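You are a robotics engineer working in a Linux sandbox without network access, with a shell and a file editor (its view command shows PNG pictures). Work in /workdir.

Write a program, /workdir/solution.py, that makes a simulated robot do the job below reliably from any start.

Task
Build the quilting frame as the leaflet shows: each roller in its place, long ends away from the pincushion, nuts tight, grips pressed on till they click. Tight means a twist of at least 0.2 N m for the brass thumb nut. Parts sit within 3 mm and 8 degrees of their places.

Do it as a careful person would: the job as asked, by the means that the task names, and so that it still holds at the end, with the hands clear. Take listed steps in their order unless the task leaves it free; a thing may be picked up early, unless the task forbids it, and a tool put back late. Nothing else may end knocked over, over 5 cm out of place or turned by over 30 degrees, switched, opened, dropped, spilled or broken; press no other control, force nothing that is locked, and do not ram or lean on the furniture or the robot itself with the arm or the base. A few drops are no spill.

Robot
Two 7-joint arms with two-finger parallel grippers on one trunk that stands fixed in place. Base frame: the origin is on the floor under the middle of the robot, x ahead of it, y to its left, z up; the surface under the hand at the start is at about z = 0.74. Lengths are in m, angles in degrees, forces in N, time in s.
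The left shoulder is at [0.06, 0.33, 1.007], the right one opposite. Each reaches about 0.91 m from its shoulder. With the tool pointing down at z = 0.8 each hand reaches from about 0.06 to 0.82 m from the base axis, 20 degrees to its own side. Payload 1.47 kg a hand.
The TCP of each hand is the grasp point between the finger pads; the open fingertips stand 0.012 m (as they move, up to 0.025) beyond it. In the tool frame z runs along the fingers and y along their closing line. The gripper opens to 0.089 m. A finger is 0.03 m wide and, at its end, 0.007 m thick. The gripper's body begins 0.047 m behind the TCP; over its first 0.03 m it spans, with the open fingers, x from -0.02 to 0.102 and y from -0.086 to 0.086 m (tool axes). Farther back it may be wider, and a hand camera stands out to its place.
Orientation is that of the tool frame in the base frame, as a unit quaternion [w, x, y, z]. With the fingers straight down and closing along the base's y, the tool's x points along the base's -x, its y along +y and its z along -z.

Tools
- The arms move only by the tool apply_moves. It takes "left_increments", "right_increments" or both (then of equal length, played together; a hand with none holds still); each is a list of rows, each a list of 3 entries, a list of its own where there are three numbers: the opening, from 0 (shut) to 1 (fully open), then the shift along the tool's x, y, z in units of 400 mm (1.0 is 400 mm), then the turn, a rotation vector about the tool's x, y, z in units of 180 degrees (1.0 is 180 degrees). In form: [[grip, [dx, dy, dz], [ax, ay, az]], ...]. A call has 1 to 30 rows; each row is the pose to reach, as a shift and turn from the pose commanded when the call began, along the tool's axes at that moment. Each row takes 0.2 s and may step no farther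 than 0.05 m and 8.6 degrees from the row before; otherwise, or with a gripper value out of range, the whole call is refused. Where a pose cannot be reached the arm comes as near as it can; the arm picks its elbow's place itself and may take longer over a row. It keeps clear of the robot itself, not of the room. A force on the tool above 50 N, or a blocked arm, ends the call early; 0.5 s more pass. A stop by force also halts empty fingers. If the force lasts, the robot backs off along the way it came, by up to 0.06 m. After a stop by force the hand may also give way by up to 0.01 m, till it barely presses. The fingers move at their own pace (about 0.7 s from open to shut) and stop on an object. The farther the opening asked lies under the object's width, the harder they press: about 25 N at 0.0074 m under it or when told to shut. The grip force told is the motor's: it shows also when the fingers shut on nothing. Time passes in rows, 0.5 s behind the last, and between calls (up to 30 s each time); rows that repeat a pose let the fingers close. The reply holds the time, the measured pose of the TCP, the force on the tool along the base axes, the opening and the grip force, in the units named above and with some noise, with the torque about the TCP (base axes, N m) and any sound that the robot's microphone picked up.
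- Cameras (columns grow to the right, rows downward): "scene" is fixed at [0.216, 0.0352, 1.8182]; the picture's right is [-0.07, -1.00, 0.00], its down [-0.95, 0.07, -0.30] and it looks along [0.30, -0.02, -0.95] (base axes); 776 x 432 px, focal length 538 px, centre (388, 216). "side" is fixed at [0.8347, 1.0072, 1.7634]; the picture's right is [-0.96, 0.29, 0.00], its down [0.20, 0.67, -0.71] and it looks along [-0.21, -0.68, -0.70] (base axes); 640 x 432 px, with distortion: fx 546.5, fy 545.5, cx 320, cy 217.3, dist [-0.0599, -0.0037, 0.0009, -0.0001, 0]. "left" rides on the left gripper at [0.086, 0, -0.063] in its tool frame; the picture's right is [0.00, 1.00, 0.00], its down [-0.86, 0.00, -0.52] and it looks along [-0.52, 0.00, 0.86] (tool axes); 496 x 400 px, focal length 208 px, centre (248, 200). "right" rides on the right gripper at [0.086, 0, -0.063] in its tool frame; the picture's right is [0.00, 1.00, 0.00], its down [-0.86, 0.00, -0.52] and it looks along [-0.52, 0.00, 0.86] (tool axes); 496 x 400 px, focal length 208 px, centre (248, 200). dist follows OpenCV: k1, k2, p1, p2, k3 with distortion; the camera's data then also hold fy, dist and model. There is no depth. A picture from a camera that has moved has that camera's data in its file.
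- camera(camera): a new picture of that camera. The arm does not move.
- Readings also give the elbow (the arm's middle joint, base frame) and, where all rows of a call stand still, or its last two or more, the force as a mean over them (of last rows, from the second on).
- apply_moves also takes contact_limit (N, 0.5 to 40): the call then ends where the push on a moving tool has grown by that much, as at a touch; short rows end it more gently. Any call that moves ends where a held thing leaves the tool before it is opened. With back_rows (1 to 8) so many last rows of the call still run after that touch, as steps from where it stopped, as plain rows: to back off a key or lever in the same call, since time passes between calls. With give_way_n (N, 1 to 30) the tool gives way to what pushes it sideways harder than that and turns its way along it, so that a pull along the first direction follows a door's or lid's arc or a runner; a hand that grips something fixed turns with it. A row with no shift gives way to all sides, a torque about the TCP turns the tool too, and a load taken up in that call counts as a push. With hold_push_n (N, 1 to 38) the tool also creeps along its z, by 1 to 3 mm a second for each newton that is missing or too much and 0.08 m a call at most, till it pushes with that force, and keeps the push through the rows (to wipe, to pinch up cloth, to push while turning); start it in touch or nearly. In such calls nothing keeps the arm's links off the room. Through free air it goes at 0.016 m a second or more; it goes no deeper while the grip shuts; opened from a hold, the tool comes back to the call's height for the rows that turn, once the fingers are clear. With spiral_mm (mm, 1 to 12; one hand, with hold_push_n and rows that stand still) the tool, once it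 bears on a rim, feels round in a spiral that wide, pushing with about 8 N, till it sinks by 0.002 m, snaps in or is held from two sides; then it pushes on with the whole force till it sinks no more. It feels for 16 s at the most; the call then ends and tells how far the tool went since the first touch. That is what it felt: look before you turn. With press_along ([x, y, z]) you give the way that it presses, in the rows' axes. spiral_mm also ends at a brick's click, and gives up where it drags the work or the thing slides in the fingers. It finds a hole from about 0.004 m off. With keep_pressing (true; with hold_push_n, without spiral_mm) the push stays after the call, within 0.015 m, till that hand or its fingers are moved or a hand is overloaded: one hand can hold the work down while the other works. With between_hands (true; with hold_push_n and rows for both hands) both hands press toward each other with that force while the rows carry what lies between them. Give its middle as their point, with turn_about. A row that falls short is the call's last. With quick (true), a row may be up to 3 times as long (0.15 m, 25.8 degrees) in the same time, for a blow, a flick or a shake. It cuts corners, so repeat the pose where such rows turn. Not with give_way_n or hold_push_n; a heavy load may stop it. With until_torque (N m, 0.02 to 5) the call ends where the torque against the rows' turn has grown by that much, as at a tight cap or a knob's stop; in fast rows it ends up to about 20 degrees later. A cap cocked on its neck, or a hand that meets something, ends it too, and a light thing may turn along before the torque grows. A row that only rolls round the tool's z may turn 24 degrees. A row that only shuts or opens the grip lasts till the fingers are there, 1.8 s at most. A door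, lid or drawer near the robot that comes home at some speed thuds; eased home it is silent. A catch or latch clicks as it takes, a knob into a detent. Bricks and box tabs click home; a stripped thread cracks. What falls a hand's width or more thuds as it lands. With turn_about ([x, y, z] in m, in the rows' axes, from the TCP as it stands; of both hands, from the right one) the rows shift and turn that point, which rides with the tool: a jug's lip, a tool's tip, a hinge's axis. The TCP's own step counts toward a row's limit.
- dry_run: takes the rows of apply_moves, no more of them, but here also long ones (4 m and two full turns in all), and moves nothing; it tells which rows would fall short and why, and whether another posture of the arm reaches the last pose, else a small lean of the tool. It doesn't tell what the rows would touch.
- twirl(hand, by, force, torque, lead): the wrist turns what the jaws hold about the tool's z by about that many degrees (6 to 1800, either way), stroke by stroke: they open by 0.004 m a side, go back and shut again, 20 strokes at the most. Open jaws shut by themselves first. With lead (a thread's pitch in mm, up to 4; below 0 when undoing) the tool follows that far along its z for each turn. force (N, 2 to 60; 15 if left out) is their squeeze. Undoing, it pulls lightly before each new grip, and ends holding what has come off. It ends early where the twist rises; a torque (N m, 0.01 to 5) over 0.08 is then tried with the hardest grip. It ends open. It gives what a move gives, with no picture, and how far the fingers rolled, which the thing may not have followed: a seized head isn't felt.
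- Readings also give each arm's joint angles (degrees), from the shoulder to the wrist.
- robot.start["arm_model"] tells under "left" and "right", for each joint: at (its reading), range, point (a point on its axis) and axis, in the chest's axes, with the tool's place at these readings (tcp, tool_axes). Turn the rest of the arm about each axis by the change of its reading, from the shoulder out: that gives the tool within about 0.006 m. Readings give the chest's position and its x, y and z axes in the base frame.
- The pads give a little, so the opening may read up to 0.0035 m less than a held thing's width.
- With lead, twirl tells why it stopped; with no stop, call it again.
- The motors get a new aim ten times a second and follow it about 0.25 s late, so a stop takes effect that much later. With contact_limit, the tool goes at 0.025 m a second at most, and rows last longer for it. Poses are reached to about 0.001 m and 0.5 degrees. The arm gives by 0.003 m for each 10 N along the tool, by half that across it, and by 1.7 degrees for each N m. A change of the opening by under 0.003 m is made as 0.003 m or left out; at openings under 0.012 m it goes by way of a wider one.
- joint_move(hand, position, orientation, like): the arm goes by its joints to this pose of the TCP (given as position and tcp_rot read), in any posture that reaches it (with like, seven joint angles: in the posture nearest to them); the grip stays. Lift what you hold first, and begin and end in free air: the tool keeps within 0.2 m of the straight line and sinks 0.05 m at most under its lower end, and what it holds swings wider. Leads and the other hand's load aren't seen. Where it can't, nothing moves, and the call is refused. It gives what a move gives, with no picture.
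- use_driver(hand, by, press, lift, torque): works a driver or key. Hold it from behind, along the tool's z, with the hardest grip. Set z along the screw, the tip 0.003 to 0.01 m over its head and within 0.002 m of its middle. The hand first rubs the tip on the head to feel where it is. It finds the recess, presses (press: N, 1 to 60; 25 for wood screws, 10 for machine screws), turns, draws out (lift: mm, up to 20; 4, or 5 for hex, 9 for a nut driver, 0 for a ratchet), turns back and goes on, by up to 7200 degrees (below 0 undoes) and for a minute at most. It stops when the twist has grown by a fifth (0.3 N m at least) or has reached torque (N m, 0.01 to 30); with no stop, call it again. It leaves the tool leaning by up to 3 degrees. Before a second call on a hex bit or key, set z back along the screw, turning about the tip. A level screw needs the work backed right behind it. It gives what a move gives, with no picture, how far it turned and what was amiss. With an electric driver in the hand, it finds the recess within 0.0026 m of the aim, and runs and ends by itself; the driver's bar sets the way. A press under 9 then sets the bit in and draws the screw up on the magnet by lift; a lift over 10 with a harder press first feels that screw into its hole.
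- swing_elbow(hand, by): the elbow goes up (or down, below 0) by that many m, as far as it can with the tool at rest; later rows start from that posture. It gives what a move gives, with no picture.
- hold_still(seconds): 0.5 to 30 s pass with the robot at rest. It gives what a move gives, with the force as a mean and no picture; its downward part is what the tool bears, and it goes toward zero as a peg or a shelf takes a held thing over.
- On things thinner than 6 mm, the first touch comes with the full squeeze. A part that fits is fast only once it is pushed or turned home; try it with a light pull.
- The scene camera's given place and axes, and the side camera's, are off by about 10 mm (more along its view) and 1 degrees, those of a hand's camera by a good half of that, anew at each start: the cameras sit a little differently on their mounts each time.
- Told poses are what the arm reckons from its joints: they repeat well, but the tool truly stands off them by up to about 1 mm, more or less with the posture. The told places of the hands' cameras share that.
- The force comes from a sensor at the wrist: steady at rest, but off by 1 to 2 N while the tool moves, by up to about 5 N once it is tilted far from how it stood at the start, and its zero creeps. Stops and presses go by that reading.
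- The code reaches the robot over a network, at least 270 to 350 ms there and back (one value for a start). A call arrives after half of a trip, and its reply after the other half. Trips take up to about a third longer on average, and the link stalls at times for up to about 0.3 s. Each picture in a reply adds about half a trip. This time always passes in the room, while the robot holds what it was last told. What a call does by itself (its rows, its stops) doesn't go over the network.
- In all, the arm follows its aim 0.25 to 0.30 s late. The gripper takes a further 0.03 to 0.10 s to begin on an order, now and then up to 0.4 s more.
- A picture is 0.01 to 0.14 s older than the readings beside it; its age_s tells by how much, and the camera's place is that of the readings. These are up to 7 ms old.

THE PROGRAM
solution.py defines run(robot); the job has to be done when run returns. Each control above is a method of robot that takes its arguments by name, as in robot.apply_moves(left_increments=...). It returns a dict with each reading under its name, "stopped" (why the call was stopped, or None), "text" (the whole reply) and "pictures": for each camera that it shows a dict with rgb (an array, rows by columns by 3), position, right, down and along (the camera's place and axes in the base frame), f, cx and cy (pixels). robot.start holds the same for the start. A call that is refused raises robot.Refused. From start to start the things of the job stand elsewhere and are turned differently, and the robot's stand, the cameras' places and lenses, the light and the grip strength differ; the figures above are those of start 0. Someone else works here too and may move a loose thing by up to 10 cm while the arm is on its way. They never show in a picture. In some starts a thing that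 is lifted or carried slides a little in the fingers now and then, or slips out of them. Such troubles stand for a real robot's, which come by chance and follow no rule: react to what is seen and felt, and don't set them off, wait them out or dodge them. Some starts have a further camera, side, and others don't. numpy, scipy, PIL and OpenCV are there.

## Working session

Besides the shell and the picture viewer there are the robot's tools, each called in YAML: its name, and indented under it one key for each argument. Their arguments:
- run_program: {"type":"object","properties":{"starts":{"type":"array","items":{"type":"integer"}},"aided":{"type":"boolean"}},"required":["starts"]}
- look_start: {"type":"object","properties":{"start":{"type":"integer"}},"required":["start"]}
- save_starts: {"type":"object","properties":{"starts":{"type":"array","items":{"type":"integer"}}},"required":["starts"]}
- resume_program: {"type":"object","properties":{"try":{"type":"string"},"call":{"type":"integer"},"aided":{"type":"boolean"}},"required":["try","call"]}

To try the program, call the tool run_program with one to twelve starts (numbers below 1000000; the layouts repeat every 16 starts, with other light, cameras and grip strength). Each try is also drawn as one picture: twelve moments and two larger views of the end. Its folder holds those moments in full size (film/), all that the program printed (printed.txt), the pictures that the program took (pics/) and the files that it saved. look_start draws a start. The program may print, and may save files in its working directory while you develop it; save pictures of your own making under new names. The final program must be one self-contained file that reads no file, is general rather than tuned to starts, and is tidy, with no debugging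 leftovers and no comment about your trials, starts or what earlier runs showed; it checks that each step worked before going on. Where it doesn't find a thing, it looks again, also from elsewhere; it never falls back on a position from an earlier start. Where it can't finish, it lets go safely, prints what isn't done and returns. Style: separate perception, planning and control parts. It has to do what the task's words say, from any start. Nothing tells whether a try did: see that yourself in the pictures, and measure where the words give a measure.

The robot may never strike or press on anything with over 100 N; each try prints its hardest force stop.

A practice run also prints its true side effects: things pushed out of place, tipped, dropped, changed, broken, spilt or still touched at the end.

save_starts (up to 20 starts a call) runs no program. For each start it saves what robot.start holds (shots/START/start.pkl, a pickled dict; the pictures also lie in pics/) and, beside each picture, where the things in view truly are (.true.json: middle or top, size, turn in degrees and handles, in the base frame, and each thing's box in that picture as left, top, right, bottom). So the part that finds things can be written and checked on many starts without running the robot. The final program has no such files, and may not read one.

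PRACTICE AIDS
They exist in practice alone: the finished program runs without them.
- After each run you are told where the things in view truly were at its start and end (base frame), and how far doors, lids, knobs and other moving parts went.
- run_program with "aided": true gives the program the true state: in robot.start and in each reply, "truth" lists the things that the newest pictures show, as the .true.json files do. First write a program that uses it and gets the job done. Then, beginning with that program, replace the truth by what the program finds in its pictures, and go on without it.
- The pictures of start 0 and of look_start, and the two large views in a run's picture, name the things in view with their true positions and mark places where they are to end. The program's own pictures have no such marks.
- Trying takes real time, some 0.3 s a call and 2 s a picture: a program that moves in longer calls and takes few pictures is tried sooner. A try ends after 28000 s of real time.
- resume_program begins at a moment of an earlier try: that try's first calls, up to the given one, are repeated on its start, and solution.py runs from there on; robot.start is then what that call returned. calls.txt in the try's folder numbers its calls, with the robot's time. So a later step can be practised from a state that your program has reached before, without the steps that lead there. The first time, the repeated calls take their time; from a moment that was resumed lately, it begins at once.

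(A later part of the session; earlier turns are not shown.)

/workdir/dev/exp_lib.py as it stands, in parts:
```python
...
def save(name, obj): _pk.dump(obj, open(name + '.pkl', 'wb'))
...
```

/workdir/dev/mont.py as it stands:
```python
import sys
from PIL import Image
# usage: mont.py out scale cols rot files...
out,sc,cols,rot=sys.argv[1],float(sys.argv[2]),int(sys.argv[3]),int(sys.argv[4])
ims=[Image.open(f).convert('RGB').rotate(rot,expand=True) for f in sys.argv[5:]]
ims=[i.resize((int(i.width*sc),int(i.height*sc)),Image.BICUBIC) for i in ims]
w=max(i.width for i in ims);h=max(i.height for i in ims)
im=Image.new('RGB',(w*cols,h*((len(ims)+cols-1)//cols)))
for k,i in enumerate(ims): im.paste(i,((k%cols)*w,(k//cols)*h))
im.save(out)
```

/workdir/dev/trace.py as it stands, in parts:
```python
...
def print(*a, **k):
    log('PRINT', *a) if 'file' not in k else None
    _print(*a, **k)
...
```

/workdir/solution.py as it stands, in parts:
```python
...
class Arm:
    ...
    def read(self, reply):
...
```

run_program:
  starts: [253,254,255,256,257,258,259,260,261,262,263,265]
  aided: false

```text
start 253: the program ran to its end; ended at 1841 s after 857 calls; force stops 0; side effects: none; picture: runs/039_start253/film.png
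truly, at the start (base frame, m): quilting frame base middle [0.668, 0.074, 0.807], turned -88.0 degrees; round leg middle [0.435, 0.183, 0.766], turned -51.0 degrees; round leg middle [0.457, -0.14, 0.766], turned 66.0 degrees; round leg middle [0.639, -0.157, 0.766], turned -36.0 degrees; round leg middle [0.464, 0.038, 0.766], turned 1.0 degrees; notched cheek middle [0.647, -0.197, 0.763], turned -90.0 degrees; top bar middle [0.647, -0.303, 0.752], turned -90.0 degrees; notched cheek middle [0.647, -0.25, 0.763], turned -90.0 degrees; top bar middle [0.673, -0.44, 0.746], turned -107.0 degrees; cloth roller middle [0.617, 0.329, 0.767], turned 90.0 degrees; cloth roller middle [0.617, 0.269, 0.767], turned 90.0 degrees; cloth roller middle [0.617, 0.389, 0.767], turned 90.0 degrees; pincushion middle [0.501, -0.259, 0.765], turned 164.0 degrees; brass thumb nut middle [0.426, 0.255, 0.751], turned 58.0 degrees; brass thumb nut middle [0.423, 0.134, 0.748], turned 81.0 degrees; brass thumb nut middle [0.423, 0.034, 0.748], turned 1.0 degrees
truly, at the end (base frame, m): quilting frame base middle [0.668, 0.082, 0.807], turned -87.0 degrees; round leg middle [0.741, 0.167, 0.786], turned -51.0 degrees; round leg middle [0.754, -0.053, 0.786], turned -85.0 degrees; round leg middle [0.598, -0.062, 0.786], turned -108.0 degrees; round leg middle [0.585, 0.158, 0.786], turned 31.0 degrees; notched cheek middle [0.664, 0.162, 0.823], turned -87.0 degrees; top bar middle [0.663, 0.162, 0.846], turned -87.0 degrees; notched cheek middle [0.676, -0.057, 0.823], turned -87.0 degrees; top bar middle [0.675, -0.057, 0.846], turned -87.0 degrees; cloth roller middle [0.625, 0.042, 0.833], turned 3.0 degrees; cloth roller middle [0.671, 0.045, 0.833], turned 3.0 degrees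; cloth roller middle [0.716, 0.047, 0.833], turned 3.0 degrees; pincushion middle [0.66, 0.213, 0.785], turned 136.0 degrees; brass thumb nut middle [0.586, 0.158, 0.859], turned 68.0 degrees; brass thumb nut middle [0.742, 0.167, 0.859], turned 87.0 degrees; brass thumb nut middle [0.598, -0.062, 0.859], turned -6.0 degrees
The frame is built.

start 254: the program ran to its end; ended at 1696 s after 784 calls; force stops 0; side effects: none; picture: runs/039_start254/film.png
truly, at the start (base frame, m): quilting frame base middle [0.657, 0.138, 0.807], turned -90.0 degrees; round leg middle [0.413, 0.016, 0.76], turned -75.0 degrees; round leg middle [0.439, 0.339, 0.766], turned 86.0 degrees; round leg middle [0.512, -0.128, 0.766], turned -16.0 degrees; round leg middle [0.502, 0.147, 0.766], turned 125.0 degrees; notched cheek middle [0.647, -0.097, 0.763], turned -90.0 degrees; top bar middle [0.647, -0.203, 0.752], turned -90.0 degrees; notched cheek middle [0.647, -0.15, 0.763], turned -90.0 degrees; top bar middle [0.647, -0.256, 0.752], turned -90.0 degrees; cloth roller middle [0.617, 0.429, 0.767], turned 90.0 degrees; cloth roller middle [0.617, 0.369, 0.767], turned 90.0 degrees; cloth roller middle [0.617, 0.489, 0.767], turned 90.0 degrees; pincushion middle [0.517, 0.048, 0.765], turned 82.0 degrees; brass thumb nut middle [0.416, 0.227, 0.747], turned 93.0 degrees; brass thumb nut middle [0.532, 0.193, 0.753], turned 8.0 degrees; brass thumb nut middle [0.413, 0.274, 0.747], turned 158.0 degrees
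truly, at the end (base frame, m): quilting frame base middle [0.659, 0.152, 0.807], turned -90.0 degrees; round leg middle [0.582, 0.012, 0.786], turned -85.0 degrees; round leg middle [0.58, 0.232, 0.786], turned 82.0 degrees; round leg middle [0.738, 0.014, 0.786], turned 140.0 degrees; round leg middle [0.736, 0.233, 0.786], turned -125.0 degrees; notched cheek middle [0.659, 0.232, 0.823], turned -90.0 degrees; top bar middle [0.658, 0.233, 0.846], turned -90.0 degrees; notched cheek middle [0.66, 0.012, 0.823], turned -90.0 degrees; top bar middle [0.66, 0.012, 0.846], turned -90.0 degrees; cloth roller middle [0.614, 0.114, 0.833], turned 0.0 degrees; cloth roller middle [0.659, 0.114, 0.833], turned 0.0 degrees; cloth roller middle [0.705, 0.114, 0.833], turned 0.0 degrees; pincushion middle [0.658, 0.283, 0.785], turned -23.0 degrees; brass thumb nut middle [0.736, 0.233, 0.859], turned 57.0 degrees; brass thumb nut middle [0.582, 0.012, 0.859], turned 89.0 degrees; brass thumb nut middle [0.58, 0.232, 0.859], turned 129.0 degrees
The frame is built.

start 255: the program ran to its end; ended at 1812 s after 882 calls; force stops 0; side effects: none; picture: runs/039_start255/film.png
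truly, at the start (base frame, m): quilting frame base middle [0.607, 0.138, 0.807], turned -90.0 degrees; round leg middle [0.385, 0.331, 0.766], turned -16.0 degrees; round leg middle [0.467, 0.223, 0.766], turned -90.0 degrees; round leg middle [0.467, 0.163, 0.766], turned -90.0 degrees; round leg middle [0.461, -0.212, 0.766], turned -41.0 degrees; notched cheek middle [0.597, -0.097, 0.763], turned -90.0 degrees; top bar middle [0.597, -0.203, 0.752], turned -90.0 degrees; notched cheek middle [0.597, -0.15, 0.763], turned -90.0 degrees; top bar middle [0.547, -0.297, 0.751], turned 113.0 degrees; cloth roller middle [0.567, 0.429, 0.767], turned 90.0 degrees; cloth roller middle [0.567, 0.369, 0.767], turned 90.0 degrees; cloth roller middle [0.567, 0.489, 0.767], turned 90.0 degrees; pincushion middle [0.474, -0.008, 0.765], turned -1.0 degrees; brass thumb nut middle [0.412, 0.283, 0.753], turned 90.0 degrees; brass thumb nut middle [0.39, 0.382, 0.753], turned 70.0 degrees; brass thumb nut middle [0.401, 0.238, 0.753], turned -48.0 degrees
truly, at the end (base frame, m): quilting frame base middle [0.611, 0.152, 0.807], turned -88.0 degrees; round leg middle [0.687, 0.235, 0.786], turned -49.0 degrees; round leg middle [0.531, 0.23, 0.786], turned -157.0 degrees; round leg middle [0.538, 0.01, 0.786], turned -109.0 degrees; notched cheek middle [0.608, 0.232, 0.823], turned -88.0 degrees; top bar middle [0.609, 0.232, 0.846], turned -88.0 degrees; notched cheek middle [0.615, 0.012, 0.823], turned -88.0 degrees; top bar middle [0.615, 0.012, 0.846], turned -89.0 degrees; cloth roller middle [0.565, 0.113, 0.833], turned 2.0 degrees; cloth roller middle [0.611, 0.114, 0.833], turned 2.0 degrees; cloth roller middle [0.657, 0.117, 0.833], turned 2.0 degrees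; pincushion middle [0.608, 0.282, 0.785], turned -102.0 degrees; brass thumb nut middle [0.531, 0.23, 0.859], turned -44.0 degrees; brass thumb nut middle [0.693, 0.015, 0.859], turned -155.0 degrees; brass thumb nut middle [0.537, 0.01, 0.859], turned -119.0 degrees; brass thumb nut middle [0.687, 0.234, 0.859], turned -49.0 degrees
Setback: the leg slipped out of the left hand.
Setback: the cheek slipped out of the left hand.
Setback: the hand did not close on a bar.
Setback: the nut slipped out of the left hand.
The frame is built.

start 256: the program ran to its end; ended at 1638 s after 789 calls; force stops 0; side effects: none; picture: runs/039_start256/film.png
truly, at the start (base frame, m): quilting frame base middle [0.606, 0.162, 0.807], turned -86.0 degrees; round leg middle [0.389, 0.389, 0.766], turned 14.0 degrees; round leg middle [0.391, 0.171, 0.766], turned -88.0 degrees; round leg middle [0.439, -0.094, 0.766], turned 164.0 degrees; round leg middle [0.473, 0.035, 0.766], turned -101.0 degrees; notched cheek middle [0.597, -0.097, 0.763], turned -90.0 degrees; top bar middle [0.597, -0.203, 0.752], turned -90.0 degrees; notched cheek middle [0.597, -0.15, 0.763], turned -90.0 degrees; top bar middle [0.575, -0.264, 0.752], turned -82.0 degrees; cloth roller middle [0.567, 0.429, 0.767], turned 90.0 degrees; cloth roller middle [0.567, 0.369, 0.767], turned 90.0 degrees; cloth roller middle [0.567, 0.489, 0.767], turned 90.0 degrees; pincushion middle [0.426, -0.231, 0.765], turned 162.0 degrees; brass thumb nut middle [0.413, 0.241, 0.753], turned -61.0 degrees; brass thumb nut middle [0.367, 0.212, 0.747], turned -13.0 degrees; brass thumb nut middle [0.365, -0.079, 0.747], turned -87.0 degrees
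truly, at the end (base frame, m): quilting frame base middle [0.608, 0.174, 0.807], turned -84.0 degrees; round leg middle [0.522, 0.245, 0.786], turned -89.0 degrees; round leg middle [0.677, 0.262, 0.786], turned -82.0 degrees; round leg middle [0.546, 0.026, 0.786], turned -166.0 degrees; round leg middle [0.701, 0.043, 0.786], turned -86.0 degrees; notched cheek middle [0.6, 0.253, 0.823], turned -84.0 degrees; top bar middle [0.6, 0.254, 0.846], turned -84.0 degrees; notched cheek middle [0.623, 0.035, 0.823], turned -84.0 degrees; top bar middle [0.623, 0.035, 0.846], turned -84.0 degrees; cloth roller middle [0.566, 0.131, 0.833], turned 6.0 degrees; cloth roller middle [0.612, 0.137, 0.833], turned 6.0 degrees; cloth roller middle [0.658, 0.141, 0.833], turned 6.0 degrees; pincushion middle [0.595, 0.303, 0.785], turned -131.0 degrees; brass thumb nut middle [0.677, 0.262, 0.859], turned -172.0 degrees; brass thumb nut middle [0.522, 0.245, 0.859], turned -19.0 degrees; brass thumb nut middle [0.546, 0.026, 0.859], turned -29.0 degrees
The frame is built.

start 257: the program ran to its end; ended at 1627 s after 797 calls; force stops 0; side effects: none; picture: runs/039_start257/film.png
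truly, at the start (base frame, m): quilting frame base middle [0.557, 0.088, 0.807], turned -90.0 degrees; round leg middle [0.316, 0.132, 0.76], turned -156.0 degrees; round leg middle [0.428, 0.182, 0.766], turned 125.0 degrees; round leg middle [0.37, 0.053, 0.766], turned -86.0 degrees; round leg middle [0.417, 0.053, 0.766], turned -90.0 degrees; notched cheek middle [0.547, -0.147, 0.763], turned -90.0 degrees; top bar middle [0.547, -0.253, 0.752], turned -90.0 degrees; notched cheek middle [0.547, -0.2, 0.763], turned -90.0 degrees; top bar middle [0.558, -0.357, 0.75], turned -104.0 degrees; cloth roller middle [0.517, 0.379, 0.767], turned 90.0 degrees; cloth roller middle [0.517, 0.319, 0.767], turned 90.0 degrees; cloth roller middle [0.517, 0.439, 0.767], turned 90.0 degrees; pincushion middle [0.42, -0.079, 0.765], turned -85.0 degrees; brass thumb nut middle [0.314, 0.227, 0.747], turned -130.0 degrees; brass thumb nut middle [0.395, 0.234, 0.753], turned -145.0 degrees; brass thumb nut middle [0.324, 0.054, 0.748], turned -69.0 degrees
truly, at the end (base frame, m): quilting frame base middle [0.559, 0.097, 0.807], turned -89.0 degrees; round leg middle [0.479, 0.176, 0.786], turned -170.0 degrees; round leg middle [0.636, 0.178, 0.786], turned 121.0 degrees; round leg middle [0.64, -0.042, 0.786], turned -30.0 degrees; round leg middle [0.484, -0.044, 0.786], turned -115.0 degrees; notched cheek middle [0.558, 0.176, 0.823], turned -89.0 degrees; top bar middle [0.557, 0.177, 0.846], turned -89.0 degrees; notched cheek middle [0.561, -0.044, 0.823], turned -89.0 degrees; top bar middle [0.562, -0.044, 0.846], turned 91.0 degrees; cloth roller middle [0.514, 0.058, 0.833], turned 1.0 degrees; cloth roller middle [0.56, 0.058, 0.833], turned 1.0 degrees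; cloth roller middle [0.606, 0.059, 0.833], turned 1.0 degrees; pincushion middle [0.557, 0.227, 0.785], turned 126.0 degrees; brass thumb nut middle [0.636, 0.178, 0.859], turned 113.0 degrees; brass thumb nut middle [0.48, 0.175, 0.859], turned 113.0 degrees; brass thumb nut middle [0.484, -0.045, 0.859], turned -5.0 degrees
The frame is built.

start 258: the program ran to its end; ended at 1573 s after 771 calls; force stops 0; side effects: none; picture: runs/039_start258/film.png
truly, at the start (base frame, m): quilting frame base middle [0.557, 0.088, 0.807], turned -90.0 degrees; round leg middle [0.431, 0.204, 0.766], turned -137.0 degrees; round leg middle [0.318, 0.08, 0.76], turned -101.0 degrees; round leg middle [0.406, -0.13, 0.766], turned -43.0 degrees; round leg middle [0.426, 0.099, 0.766], turned -175.0 degrees; notched cheek middle [0.547, -0.147, 0.763], turned -90.0 degrees; top bar middle [0.654, -0.242, 0.752], turned 95.0 degrees; notched cheek middle [0.547, -0.2, 0.763], turned -90.0 degrees; top bar middle [0.547, -0.306, 0.752], turned -90.0 degrees; cloth roller middle [0.517, 0.379, 0.767], turned 90.0 degrees; cloth roller middle [0.517, 0.319, 0.767], turned 90.0 degrees; cloth roller middle [0.517, 0.439, 0.767], turned 90.0 degrees; pincushion middle [0.414, -0.047, 0.765], turned -90.0 degrees; brass thumb nut middle [0.315, 0.287, 0.747], turned 0.0 degrees; brass thumb nut middle [0.356, 0.215, 0.753], turned -155.0 degrees; brass thumb nut middle [0.317, 0.131, 0.747], turned 4.0 degrees
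truly, at the end (base frame, m): quilting frame base middle [0.559, 0.094, 0.807], turned -89.0 degrees; round leg middle [0.636, 0.175, 0.786], turned 139.0 degrees; round leg middle [0.639, -0.045, 0.786], turned -126.0 degrees; round leg middle [0.483, -0.046, 0.786], turned -27.0 degrees; round leg middle [0.48, 0.173, 0.786], turned -91.0 degrees; notched cheek middle [0.558, 0.173, 0.823], turned -89.0 degrees; top bar middle [0.557, 0.174, 0.846], turned -89.0 degrees; notched cheek middle [0.561, -0.046, 0.823], turned -89.0 degrees; top bar middle [0.561, -0.046, 0.846], turned -89.0 degrees; cloth roller middle [0.514, 0.055, 0.833], turned 0.0 degrees; cloth roller middle [0.56, 0.056, 0.833], turned 0.0 degrees; cloth roller middle [0.606, 0.056, 0.833], turned 1.0 degrees; pincushion middle [0.557, 0.225, 0.785], turned 149.0 degrees; brass thumb nut middle [0.636, 0.175, 0.859], turned -162.0 degrees; brass thumb nut middle [0.48, 0.173, 0.859], turned 162.0 degrees; brass thumb nut middle [0.639, -0.045, 0.859], turned 21.0 degrees
The frame is built.

start 259: the program ran to its end; ended at 1849 s after 853 calls; force stops 0; side effects: none; picture: runs/039_start259/film.png
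truly, at the start (base frame, m): quilting frame base middle [0.657, 0.088, 0.807], turned -90.0 degrees; round leg middle [0.517, 0.233, 0.766], turned -90.0 degrees; round leg middle [0.517, 0.173, 0.766], turned -90.0 degrees; round leg middle [0.517, 0.113, 0.766], turned -90.0 degrees; round leg middle [0.517, 0.053, 0.766], turned -90.0 degrees; notched cheek middle [0.647, -0.147, 0.763], turned -90.0 degrees; top bar middle [0.647, -0.253, 0.752], turned -90.0 degrees; notched cheek middle [0.523, -0.176, 0.763], turned -177.0 degrees; top bar middle [0.602, -0.351, 0.751], turned 116.0 degrees; cloth roller middle [0.617, 0.379, 0.767], turned 90.0 degrees; cloth roller middle [0.617, 0.319, 0.767], turned 90.0 degrees; cloth roller middle [0.617, 0.439, 0.767], turned 90.0 degrees; pincushion middle [0.518, -0.002, 0.765], turned -150.0 degrees; brass thumb nut middle [0.425, 0.355, 0.751], turned 153.0 degrees; brass thumb nut middle [0.418, 0.23, 0.747], turned -66.0 degrees; brass thumb nut middle [0.445, 0.014, 0.753], turned 54.0 degrees
truly, at the end (base frame, m): quilting frame base middle [0.662, 0.104, 0.807], turned -89.0 degrees; round leg middle [0.738, 0.186, 0.786], turned -128.0 degrees; round leg middle [0.582, 0.182, 0.786], turned -51.0 degrees; round leg middle [0.743, -0.034, 0.786], turned -152.0 degrees; round leg middle [0.588, -0.038, 0.786], turned -130.0 degrees; notched cheek middle [0.66, 0.184, 0.823], turned -89.0 degrees; top bar middle [0.661, 0.185, 0.846], turned -89.0 degrees; notched cheek middle [0.665, -0.035, 0.823], turned 91.0 degrees; top bar middle [0.666, -0.035, 0.846], turned 92.0 degrees; cloth roller middle [0.616, 0.066, 0.833], turned 1.0 degrees; cloth roller middle [0.662, 0.067, 0.833], turned 1.0 degrees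; cloth roller middle [0.708, 0.069, 0.833], turned 2.0 degrees; pincushion middle [0.659, 0.234, 0.785], turned 11.0 degrees; brass thumb nut middle [0.588, -0.038, 0.859], turned 16.0 degrees; brass thumb nut middle [0.582, 0.182, 0.859], turned -107.0 degrees; brass thumb nut middle [0.744, -0.034, 0.859], turned -31.0 degrees
Setback: a leg is not where it was.
Setback: the pincushion slipped out of the left hand.
The frame is built.

start 260: the program ran to its end; ended at 1940 s after 881 calls; force stops 0; side effects: none; picture: runs/039_start260/film.png
truly, at the start (base frame, m): quilting frame base middle [0.707, 0.138, 0.807], turned -90.0 degrees; round leg middle [0.495, 0.233, 0.766], turned 70.0 degrees; round leg middle [0.567, 0.223, 0.766], turned -90.0 degrees; round leg middle [0.554, -0.047, 0.766], turned -102.0 degrees; round leg middle [0.563, 0.074, 0.766], turned -94.0 degrees; notched cheek middle [0.697, -0.097, 0.763], turned -90.0 degrees; top bar middle [0.697, -0.203, 0.752], turned -90.0 degrees; notched cheek middle [0.697, -0.15, 0.763], turned -90.0 degrees; top bar middle [0.626, -0.294, 0.752], turned -53.0 degrees; cloth roller middle [0.667, 0.429, 0.767], turned 90.0 degrees; cloth roller middle [0.667, 0.369, 0.767], turned 90.0 degrees; cloth roller middle [0.667, 0.489, 0.767], turned 90.0 degrees; pincushion middle [0.564, 0.003, 0.765], turned -90.0 degrees; brass thumb nut middle [0.472, 0.283, 0.748], turned 84.0 degrees; brass thumb nut middle [0.529, 0.285, 0.753], turned 172.0 degrees; brass thumb nut middle [0.472, 0.363, 0.75], turned 81.0 degrees
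truly, at the end (base frame, m): quilting frame base middle [0.71, 0.153, 0.807], turned -89.0 degrees; round leg middle [0.631, 0.232, 0.786], turned 101.0 degrees; round leg middle [0.788, 0.234, 0.786], turned 162.0 degrees; round leg middle [0.79, 0.014, 0.786], turned 10.0 degrees; round leg middle [0.633, 0.012, 0.786], turned -144.0 degrees; notched cheek middle [0.71, 0.233, 0.823], turned -90.0 degrees; top bar middle [0.712, 0.014, 0.846], turned -89.0 degrees; notched cheek middle [0.712, 0.014, 0.823], turned -89.0 degrees; top bar middle [0.71, 0.233, 0.846], turned 90.0 degrees; cloth roller middle [0.665, 0.115, 0.833], turned 1.0 degrees; cloth roller middle [0.711, 0.116, 0.833], turned 0.0 degrees; cloth roller middle [0.757, 0.116, 0.833], turned 1.0 degrees; pincushion middle [0.709, 0.284, 0.785], turned 135.0 degrees; brass thumb nut middle [0.79, 0.014, 0.859], turned -16.0 degrees; brass thumb nut middle [0.631, 0.232, 0.859], turned -179.0 degrees; brass thumb nut middle [0.634, 0.012, 0.859], turned 18.0 degrees
Setback: the hand did not close on a leg.
The frame is built.

start 261: the program ran to its end; ended at 1605 s after 778 calls; force stops 0; side effects: none; picture: runs/039_start261/film.png
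truly, at the start (base frame, m): quilting frame base middle [0.557, 0.088, 0.807], turned -90.0 degrees; round leg middle [0.313, 0.175, 0.76], turned 16.0 degrees; round leg middle [0.315, -0.094, 0.76], turned 163.0 degrees; round leg middle [0.428, 0.082, 0.766], turned -145.0 degrees; round leg middle [0.367, -0.033, 0.766], turned 28.0 degrees; notched cheek middle [0.503, -0.11, 0.763], turned 85.0 degrees; top bar middle [0.547, -0.253, 0.752], turned -90.0 degrees; notched cheek middle [0.507, -0.186, 0.763], turned -107.0 degrees; top bar middle [0.547, -0.306, 0.752], turned -90.0 degrees; cloth roller middle [0.517, 0.379, 0.767], turned 90.0 degrees; cloth roller middle [0.517, 0.319, 0.767], turned 90.0 degrees; cloth roller middle [0.517, 0.439, 0.767], turned 90.0 degrees; pincushion middle [0.414, -0.047, 0.765], turned -90.0 degrees; brass thumb nut middle [0.316, 0.276, 0.753], turned -89.0 degrees; brass thumb nut middle [0.377, 0.218, 0.753], turned 165.0 degrees; brass thumb nut middle [0.314, 0.115, 0.747], turned 68.0 degrees
truly, at the end (base frame, m): quilting frame base middle [0.561, 0.101, 0.807], turned -89.0 degrees; round leg middle [0.481, 0.179, 0.786], turned -14.0 degrees; round leg middle [0.487, -0.041, 0.786], turned -179.0 degrees; round leg middle [0.638, 0.182, 0.786], turned -136.0 degrees; round leg middle [0.643, -0.037, 0.786], turned 169.0 degrees; notched cheek middle [0.56, 0.18, 0.823], turned -89.0 degrees; top bar middle [0.56, 0.181, 0.846], turned -89.0 degrees; notched cheek middle [0.565, -0.039, 0.823], turned -89.0 degrees; top bar middle [0.565, -0.04, 0.846], turned -89.0 degrees; cloth roller middle [0.517, 0.062, 0.833], turned 1.0 degrees; cloth roller middle [0.562, 0.063, 0.833], turned 1.0 degrees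; cloth roller middle [0.609, 0.063, 0.833], turned 2.0 degrees; pincushion middle [0.558, 0.231, 0.785], turned 136.0 degrees; brass thumb nut middle [0.481, 0.179, 0.859], turned 139.0 degrees; brass thumb nut middle [0.637, 0.182, 0.859], turned 36.0 degrees; brass thumb nut middle [0.487, -0.041, 0.859], turned 10.0 degrees
The frame is built.

start 262: the program ran to its end; ended at 1826 s after 872 calls; force stops 0; side effects: none; picture: runs/039_start262/film.png
truly, at the start (base frame, m): quilting frame base middle [0.557, 0.138, 0.807], turned -90.0 degrees; round leg middle [0.417, 0.283, 0.766], turned -90.0 degrees; round leg middle [0.419, 0.24, 0.766], turned -154.0 degrees; round leg middle [0.404, 0.144, 0.766], turned -47.0 degrees; round leg middle [0.411, 0.094, 0.766], turned 0.0 degrees; notched cheek middle [0.575, -0.097, 0.763], turned 99.0 degrees; top bar middle [0.547, -0.203, 0.752], turned -90.0 degrees; notched cheek middle [0.547, -0.15, 0.763], turned -90.0 degrees; top bar middle [0.472, -0.295, 0.752], turned -131.0 degrees; cloth roller middle [0.517, 0.429, 0.767], turned 90.0 degrees; cloth roller middle [0.517, 0.369, 0.767], turned 90.0 degrees; cloth roller middle [0.517, 0.489, 0.767], turned 90.0 degrees; pincushion middle [0.407, -0.033, 0.765], turned -15.0 degrees; brass thumb nut middle [0.341, 0.327, 0.753], turned -46.0 degrees; brass thumb nut middle [0.362, 0.193, 0.753], turned 147.0 degrees; brass thumb nut middle [0.34, 0.398, 0.753], turned 56.0 degrees
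truly, at the end (base frame, m): quilting frame base middle [0.563, 0.151, 0.807], turned -88.0 degrees; round leg middle [0.482, 0.228, 0.786], turned 170.0 degrees; round leg middle [0.638, 0.234, 0.786], turned 128.0 degrees; round leg middle [0.645, 0.014, 0.786], turned -57.0 degrees; round leg middle [0.49, 0.009, 0.786], turned 7.0 degrees; notched cheek middle [0.56, 0.23, 0.823], turned 92.0 degrees; top bar middle [0.56, 0.231, 0.846], turned -88.0 degrees; notched cheek middle [0.568, 0.011, 0.823], turned -88.0 degrees; top bar middle [0.569, 0.01, 0.846], turned -88.0 degrees; cloth roller middle [0.518, 0.111, 0.833], turned 2.0 degrees; cloth roller middle [0.564, 0.114, 0.833], turned 2.0 degrees; cloth roller middle [0.61, 0.115, 0.833], turned 2.0 degrees; pincushion middle [0.558, 0.281, 0.785], turned 92.0 degrees; brass thumb nut middle [0.482, 0.228, 0.859], turned -45.0 degrees; brass thumb nut middle [0.646, 0.014, 0.859], turned 90.0 degrees; brass thumb nut middle [0.638, 0.234, 0.859], turned -104.0 degrees
Setback: the nut does not go on.
Setback: the nut does not go on.
Setback: the nut has to be taken anew.
Setback: a nut is not where it was.
The frame is built.

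start 263: the program ran to its end; ended at 1701 s after 807 calls; force stops 0; side effects: none; picture: runs/039_start263/film.png
truly, at the start (base frame, m): quilting frame base middle [0.607, 0.138, 0.807], turned -90.0 degrees; round leg middle [0.362, 0.063, 0.75], turned -90.0 degrees; round leg middle [0.37, 0.243, 0.76], turned 90.0 degrees; round leg middle [0.417, 0.164, 0.766], turned -46.0 degrees; round leg middle [0.511, -0.055, 0.766], turned 65.0 degrees; notched cheek middle [0.597, -0.097, 0.763], turned -90.0 degrees; top bar middle [0.449, -0.203, 0.752], turned -91.0 degrees; notched cheek middle [0.597, -0.15, 0.763], turned -90.0 degrees; top bar middle [0.597, -0.256, 0.752], turned -90.0 degrees; cloth roller middle [0.567, 0.429, 0.767], turned 90.0 degrees; cloth roller middle [0.567, 0.369, 0.767], turned 90.0 degrees; cloth roller middle [0.567, 0.489, 0.767], turned 90.0 degrees; pincushion middle [0.582, -0.2, 0.765], turned -97.0 degrees; brass thumb nut middle [0.386, 0.332, 0.753], turned -74.0 degrees; brass thumb nut middle [0.372, 0.175, 0.748], turned 168.0 degrees; brass thumb nut middle [0.478, 0.213, 0.753], turned 58.0 degrees
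truly, at the end (base frame, m): quilting frame base middle [0.609, 0.149, 0.807], turned -88.0 degrees; round leg middle [0.691, 0.011, 0.786], turned -150.0 degrees; round leg middle [0.684, 0.231, 0.786], turned 41.0 degrees; round leg middle [0.529, 0.227, 0.786], turned -41.0 degrees; round leg middle [0.535, 0.007, 0.786], turned 18.0 degrees; notched cheek middle [0.606, 0.228, 0.823], turned -88.0 degrees; top bar middle [0.606, 0.229, 0.846], turned 92.0 degrees; notched cheek middle [0.614, 0.008, 0.823], turned -88.0 degrees; top bar middle [0.612, 0.008, 0.846], turned -88.0 degrees; cloth roller middle [0.564, 0.109, 0.833], turned 2.0 degrees; cloth roller middle [0.61, 0.11, 0.833], turned 2.0 degrees; cloth roller middle [0.656, 0.112, 0.833], turned 2.0 degrees; pincushion middle [0.605, 0.279, 0.785], turned -123.0 degrees; brass thumb nut middle [0.535, 0.006, 0.859], turned 168.0 degrees; brass thumb nut middle [0.528, 0.226, 0.859], turned 64.0 degrees; brass thumb nut middle [0.684, 0.231, 0.859], turned 104.0 degrees
Setback: a bar lies otherwise than it seemed.
The frame is built.

start 265: the program ran to its end; ended at 1794 s after 849 calls; force stops 0; side effects: none; picture: runs/039_start265/film.png
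truly, at the start (base frame, m): quilting frame base middle [0.657, 0.088, 0.807], turned -90.0 degrees; round leg middle [0.443, 0.184, 0.766], turned 105.0 degrees; round leg middle [0.511, 0.143, 0.766], turned -70.0 degrees; round leg middle [0.576, -0.187, 0.766], turned 39.0 degrees; round leg middle [0.515, 0.038, 0.766], turned -102.0 degrees; notched cheek middle [0.647, -0.147, 0.763], turned -90.0 degrees; top bar middle [0.647, -0.253, 0.752], turned -90.0 degrees; notched cheek middle [0.509, -0.186, 0.763], turned 175.0 degrees; top bar middle [0.604, -0.33, 0.752], turned 74.0 degrees; cloth roller middle [0.617, 0.379, 0.767], turned 90.0 degrees; cloth roller middle [0.617, 0.319, 0.767], turned 90.0 degrees; cloth roller middle [0.617, 0.439, 0.767], turned 90.0 degrees; pincushion middle [0.504, -0.012, 0.765], turned 17.0 degrees; brass thumb nut middle [0.423, 0.296, 0.748], turned 16.0 degrees; brass thumb nut middle [0.417, -0.06, 0.747], turned -1.0 degrees; brass thumb nut middle [0.462, 0.113, 0.753], turned 90.0 degrees
truly, at the end (base frame, m): quilting frame base middle [0.659, 0.101, 0.807], turned -90.0 degrees; round leg middle [0.581, 0.18, 0.786], turned 125.0 degrees; round leg middle [0.737, 0.181, 0.786], turned 147.0 degrees; round leg middle [0.582, -0.039, 0.786], turned -27.0 degrees; round leg middle [0.737, -0.039, 0.786], turned 136.0 degrees; notched cheek middle [0.66, 0.181, 0.823], turned -90.0 degrees; top bar middle [0.659, 0.181, 0.846], turned -90.0 degrees; notched cheek middle [0.66, -0.039, 0.823], turned 90.0 degrees; top bar middle [0.66, -0.039, 0.846], turned 90.0 degrees; cloth roller middle [0.614, 0.063, 0.833], turned 0.0 degrees; cloth roller middle [0.66, 0.063, 0.833], turned 0.0 degrees; cloth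 roller middle [0.706, 0.063, 0.833], turned 0.0 degrees; pincushion middle [0.658, 0.232, 0.785], turned -88.0 degrees; brass thumb nut middle [0.582, -0.039, 0.859], turned -77.0 degrees; brass thumb nut middle [0.738, -0.039, 0.859], turned -178.0 degrees; brass thumb nut middle [0.737, 0.181, 0.859], turned 111.0 degrees
Setback: the leg slipped out of the left hand.
Setback: the hand did not close on a leg.
The frame is built.
```

```bash
cd /workdir; python - <<'E'
import sys,glob
import numpy as np
from PIL import Image,ImageDraw
ims=[]
for run in sorted(glob.glob('/workdir/runs/039_start*')):
    im=Image.open(sorted(glob.glob(run+'/film/*'))[-1]).convert('RGB'); a=np.asarray(im).astype(float)
    m=(a[...,1]>a[...,0]*1.35)&(a[...,1]>a[...,2]*1.25)&(a[...,1]>70); y,x=np.median(np.argwhere(m),0)
    im=im.crop((x-125,y-105,x+125,y+105)).resize((500,420),Image.LANCZOS)
    ImageDraw.Draw(im).text((4,4),run[-3:],fill=(255,255,0)); ims.append(im)
w,h=ims[0].size; W=Image.new('RGB',(4*w,3*h))
for k,i in enumerate(ims): W.paste(i,(k%4*w,k//4*h))
W.save('/workdir/pics/t.png')
E
cat > dev/camlist.py <<'E'
import sys,glob,os
run=sys.argv[1]; pics=[os.path.basename(f)[:-4] for f in sorted(glob.glob(run+'/pics/*.png'),key=lambda f:int(os.path.basename(f).split('_')[0])) if not os.path.basename(f).startswith('000')]
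calls=[l.split() for l in open(run+'/calls.txt') if l.split()[0].isdigit()]; cams=[c for c in calls if c[3]=='camera']; p=0
for c,n in zip(cams,pics):
    if float(sys.argv[2])<float(c[1])<float(sys.argv[3]): print(f'{c[0]}@{c[1]}:{n}(+{int(c[0])-p})',end=' ')
    p=int(c[0])
E
python dev/camlist.py runs/039_start262 450 1100
```

```text
239@463.3:279_right(+8) 243@470.8:283_right(+4) 245@473.7:285_right(+2) 251@485.6:292_right(+6) 260@505.5:301_left(+9) 262@509.1:304_left(+2) 269@524.8:311_left(+7) 276@536.7:319_left(+7) 281@549.5:324_right(+5) 283@553.2:326_right(+2) 290@567.7:334_right(+7) 298@581.0:342_right(+8) 303@593.1:348_left(+5) 305@596.8:350_left(+2) 312@612.3:357_left(+7) 320@625.4:366_left(+8) 324@639.8:370_left(+4) 326@643.4:372_left(+2) 332@657.1:378_left(+6) 341@677.2:388_right(+9) 343@680.1:390_right(+2) 350@696.0:398_right(+7) 391@784.1:441_right(+41) 431@870.3:483_right(+40) 440@889.3:492_left(+9) 442@894.9:494_left(+2) 444@897.8:496_left(+2) 451@913.6:504_left(+7) 462@933.6:515_left(+11) 466@946.0:519_left(+4) 468@948.9:521_left(+2) 474@963.1:528_left(+6) 482@979.3:536_left(+8) 484@982.2:538_left(+2) 491@998.1:545_left(+7) 498@1009.0:553_left(+7) 503@1017.6:558_left(+5) 506@1021.2:561_left(+3) 509@1024.9:564_left(+3) 514@1033.9:569_left(+5) 517@1038.4:572_left(+3) 526@1064.9:582_left(+9) 529@1069.3:585_left(+3) 538@1095.8:594_left(+9) 
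```

View /workdir/pics/t.png

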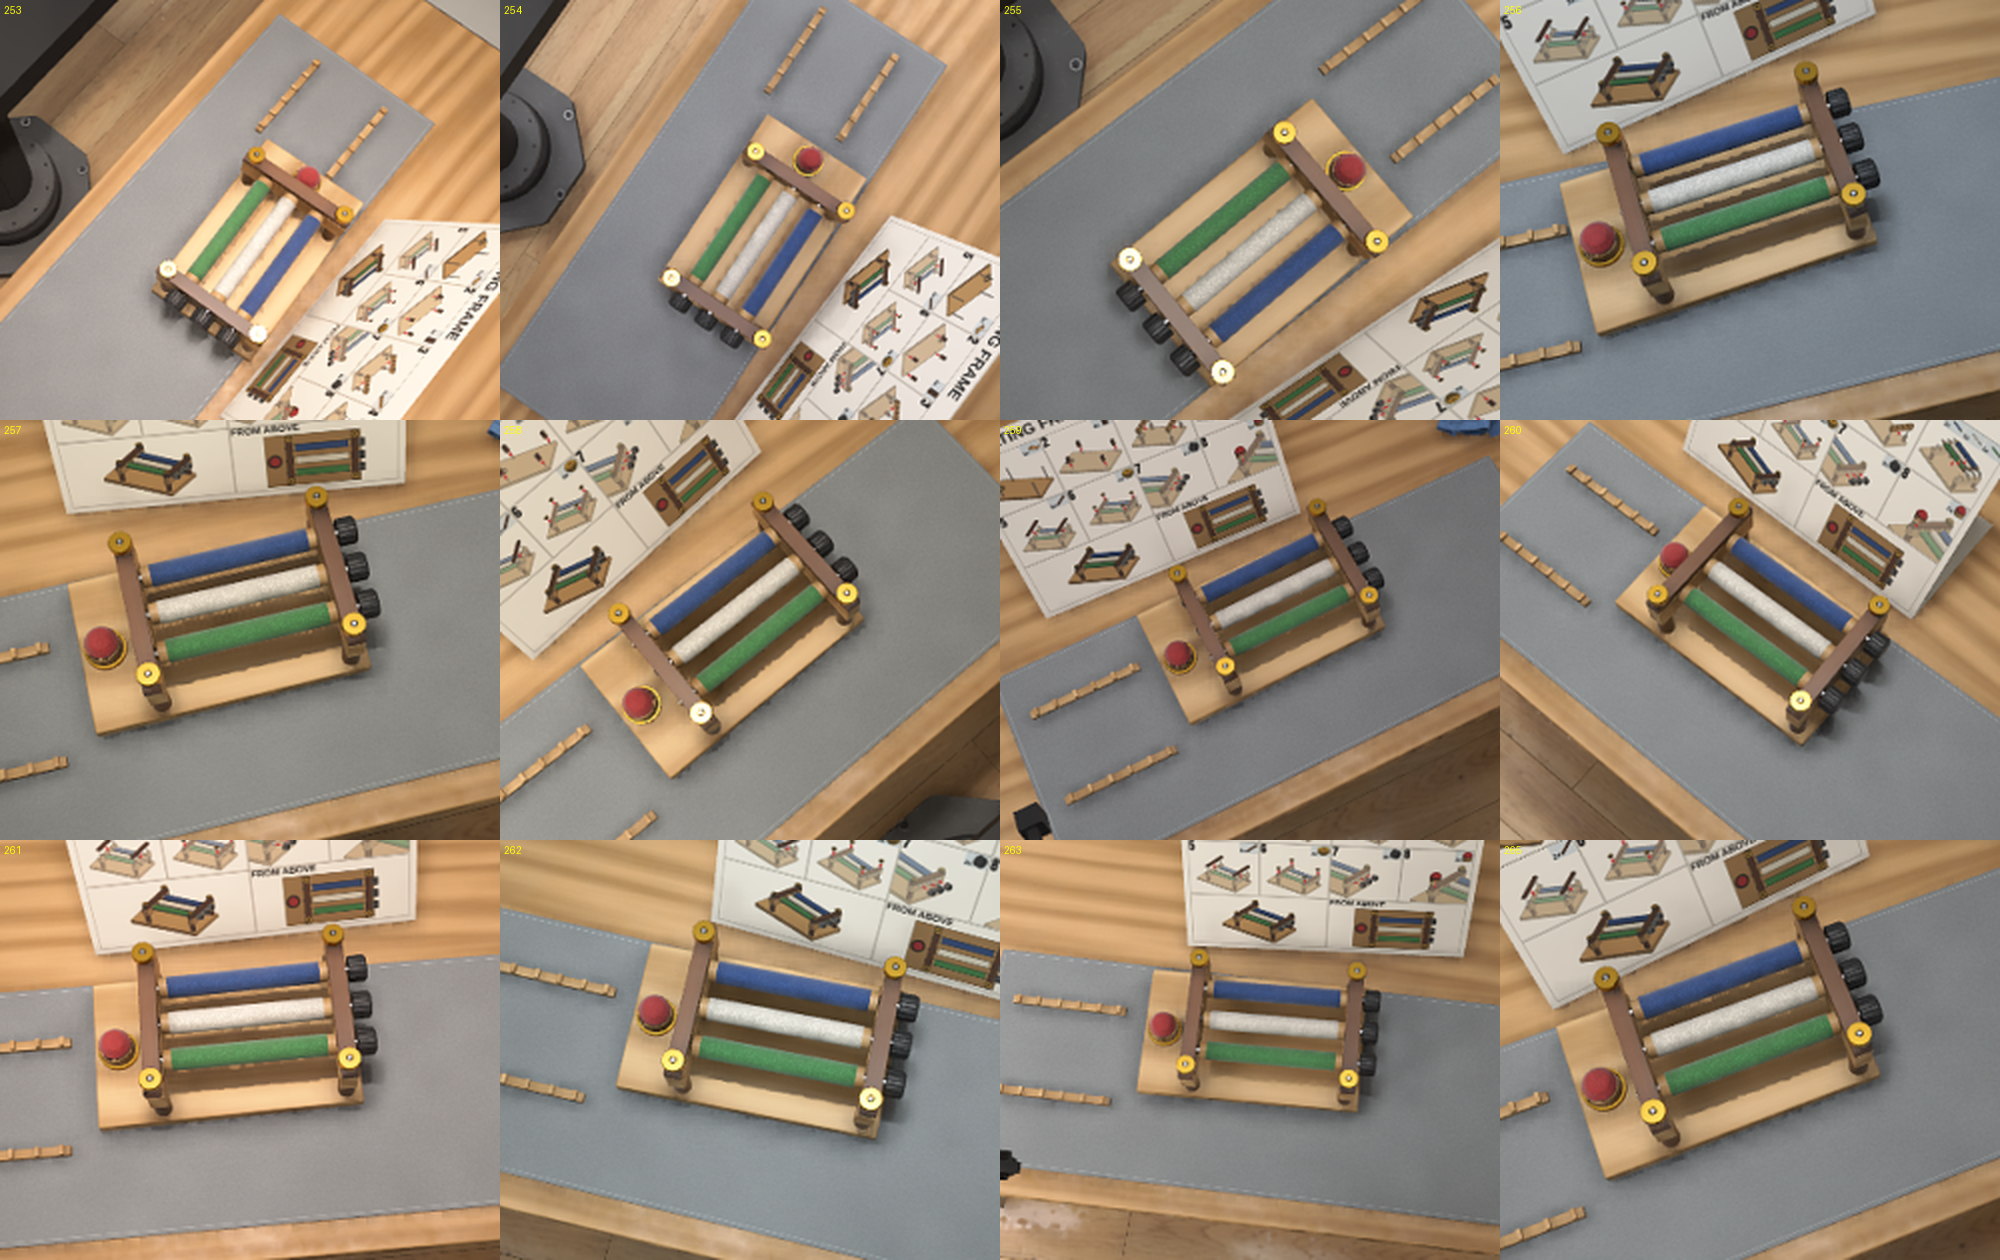

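```bash
cd /workdir; R=runs/039_start262/pics; python dev/mont.py pics/t.png 1.2 3 180 $R/378_left.png $R/388_right.png $R/390_right.png $R/398_right.png $R/441_right.png $R/483_right.png
```

```text
(no output)
```

View /workdir/pics/t.png

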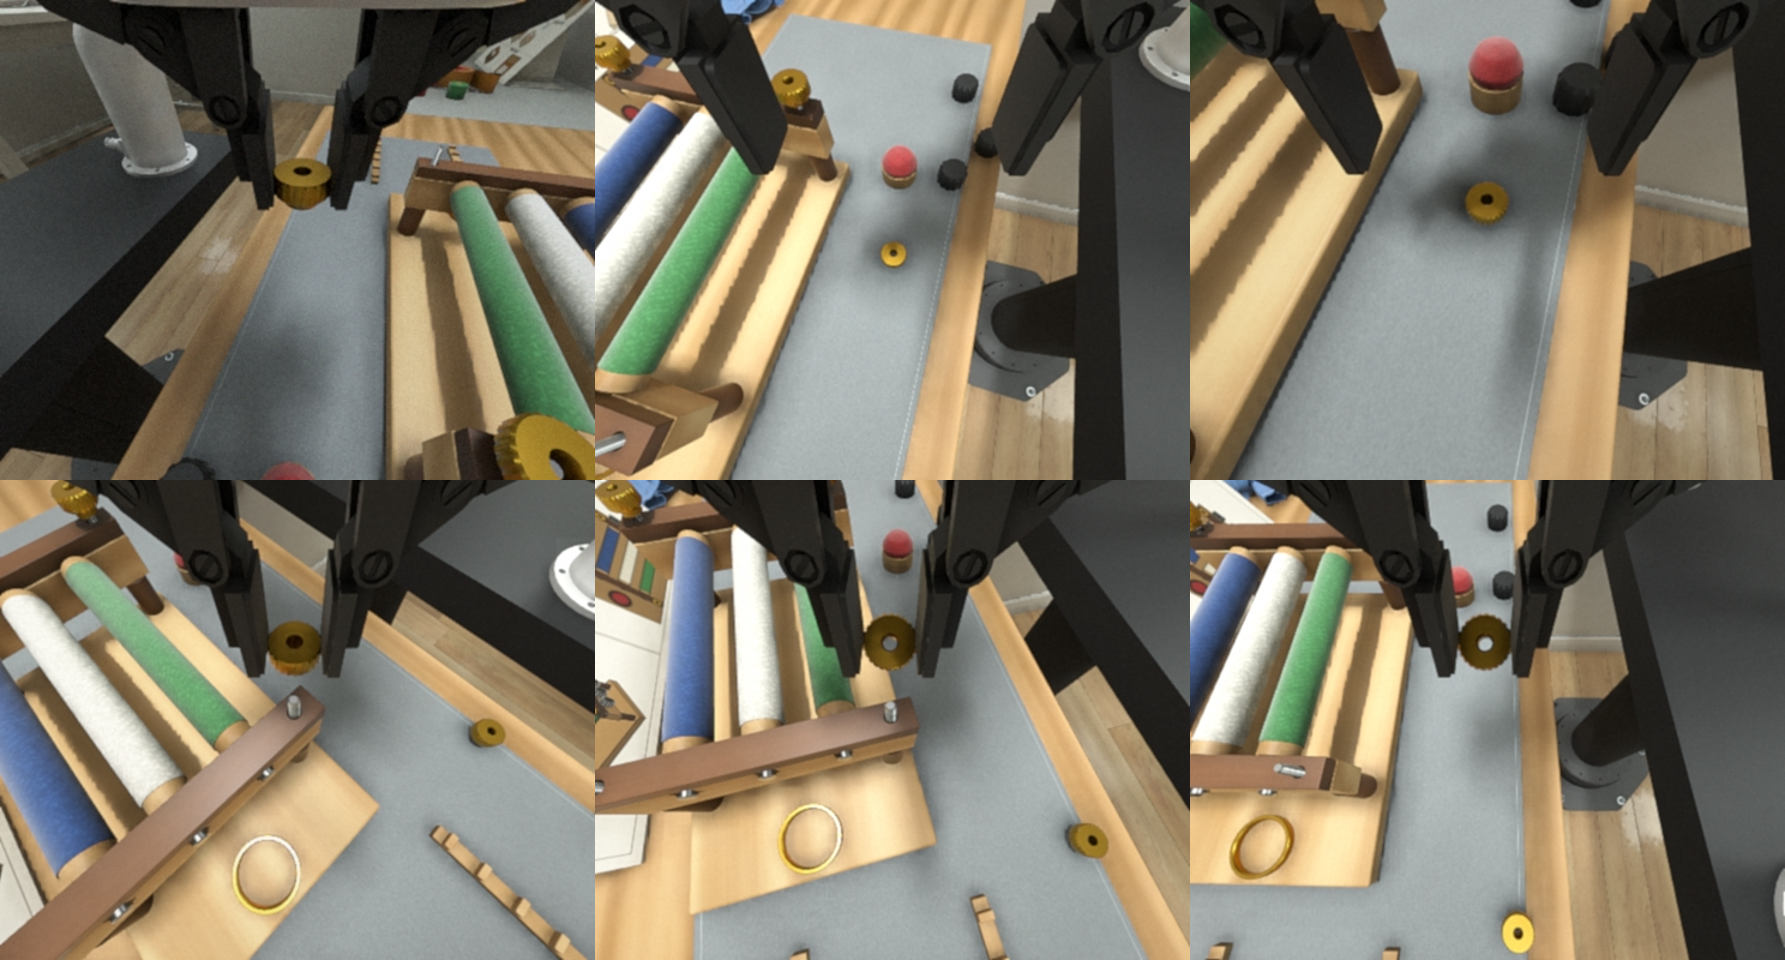

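```bash
cd /workdir; cmp solution.py bak/solution_039.py && echo same; wc -l solution.py; python -c "import ast;ast.parse(open('solution.py').read());print('ok')"; grep -n "open(\|pickle\|truth\|imwrite\|\.save(" solution.py | head; ls; ls -d tries/* 2>/dev/null | tail -5
```

```text
same
2667 solution.py
ok
__pycache__
bak
dev
pics
runs
shots
solution.py
src
start0
```

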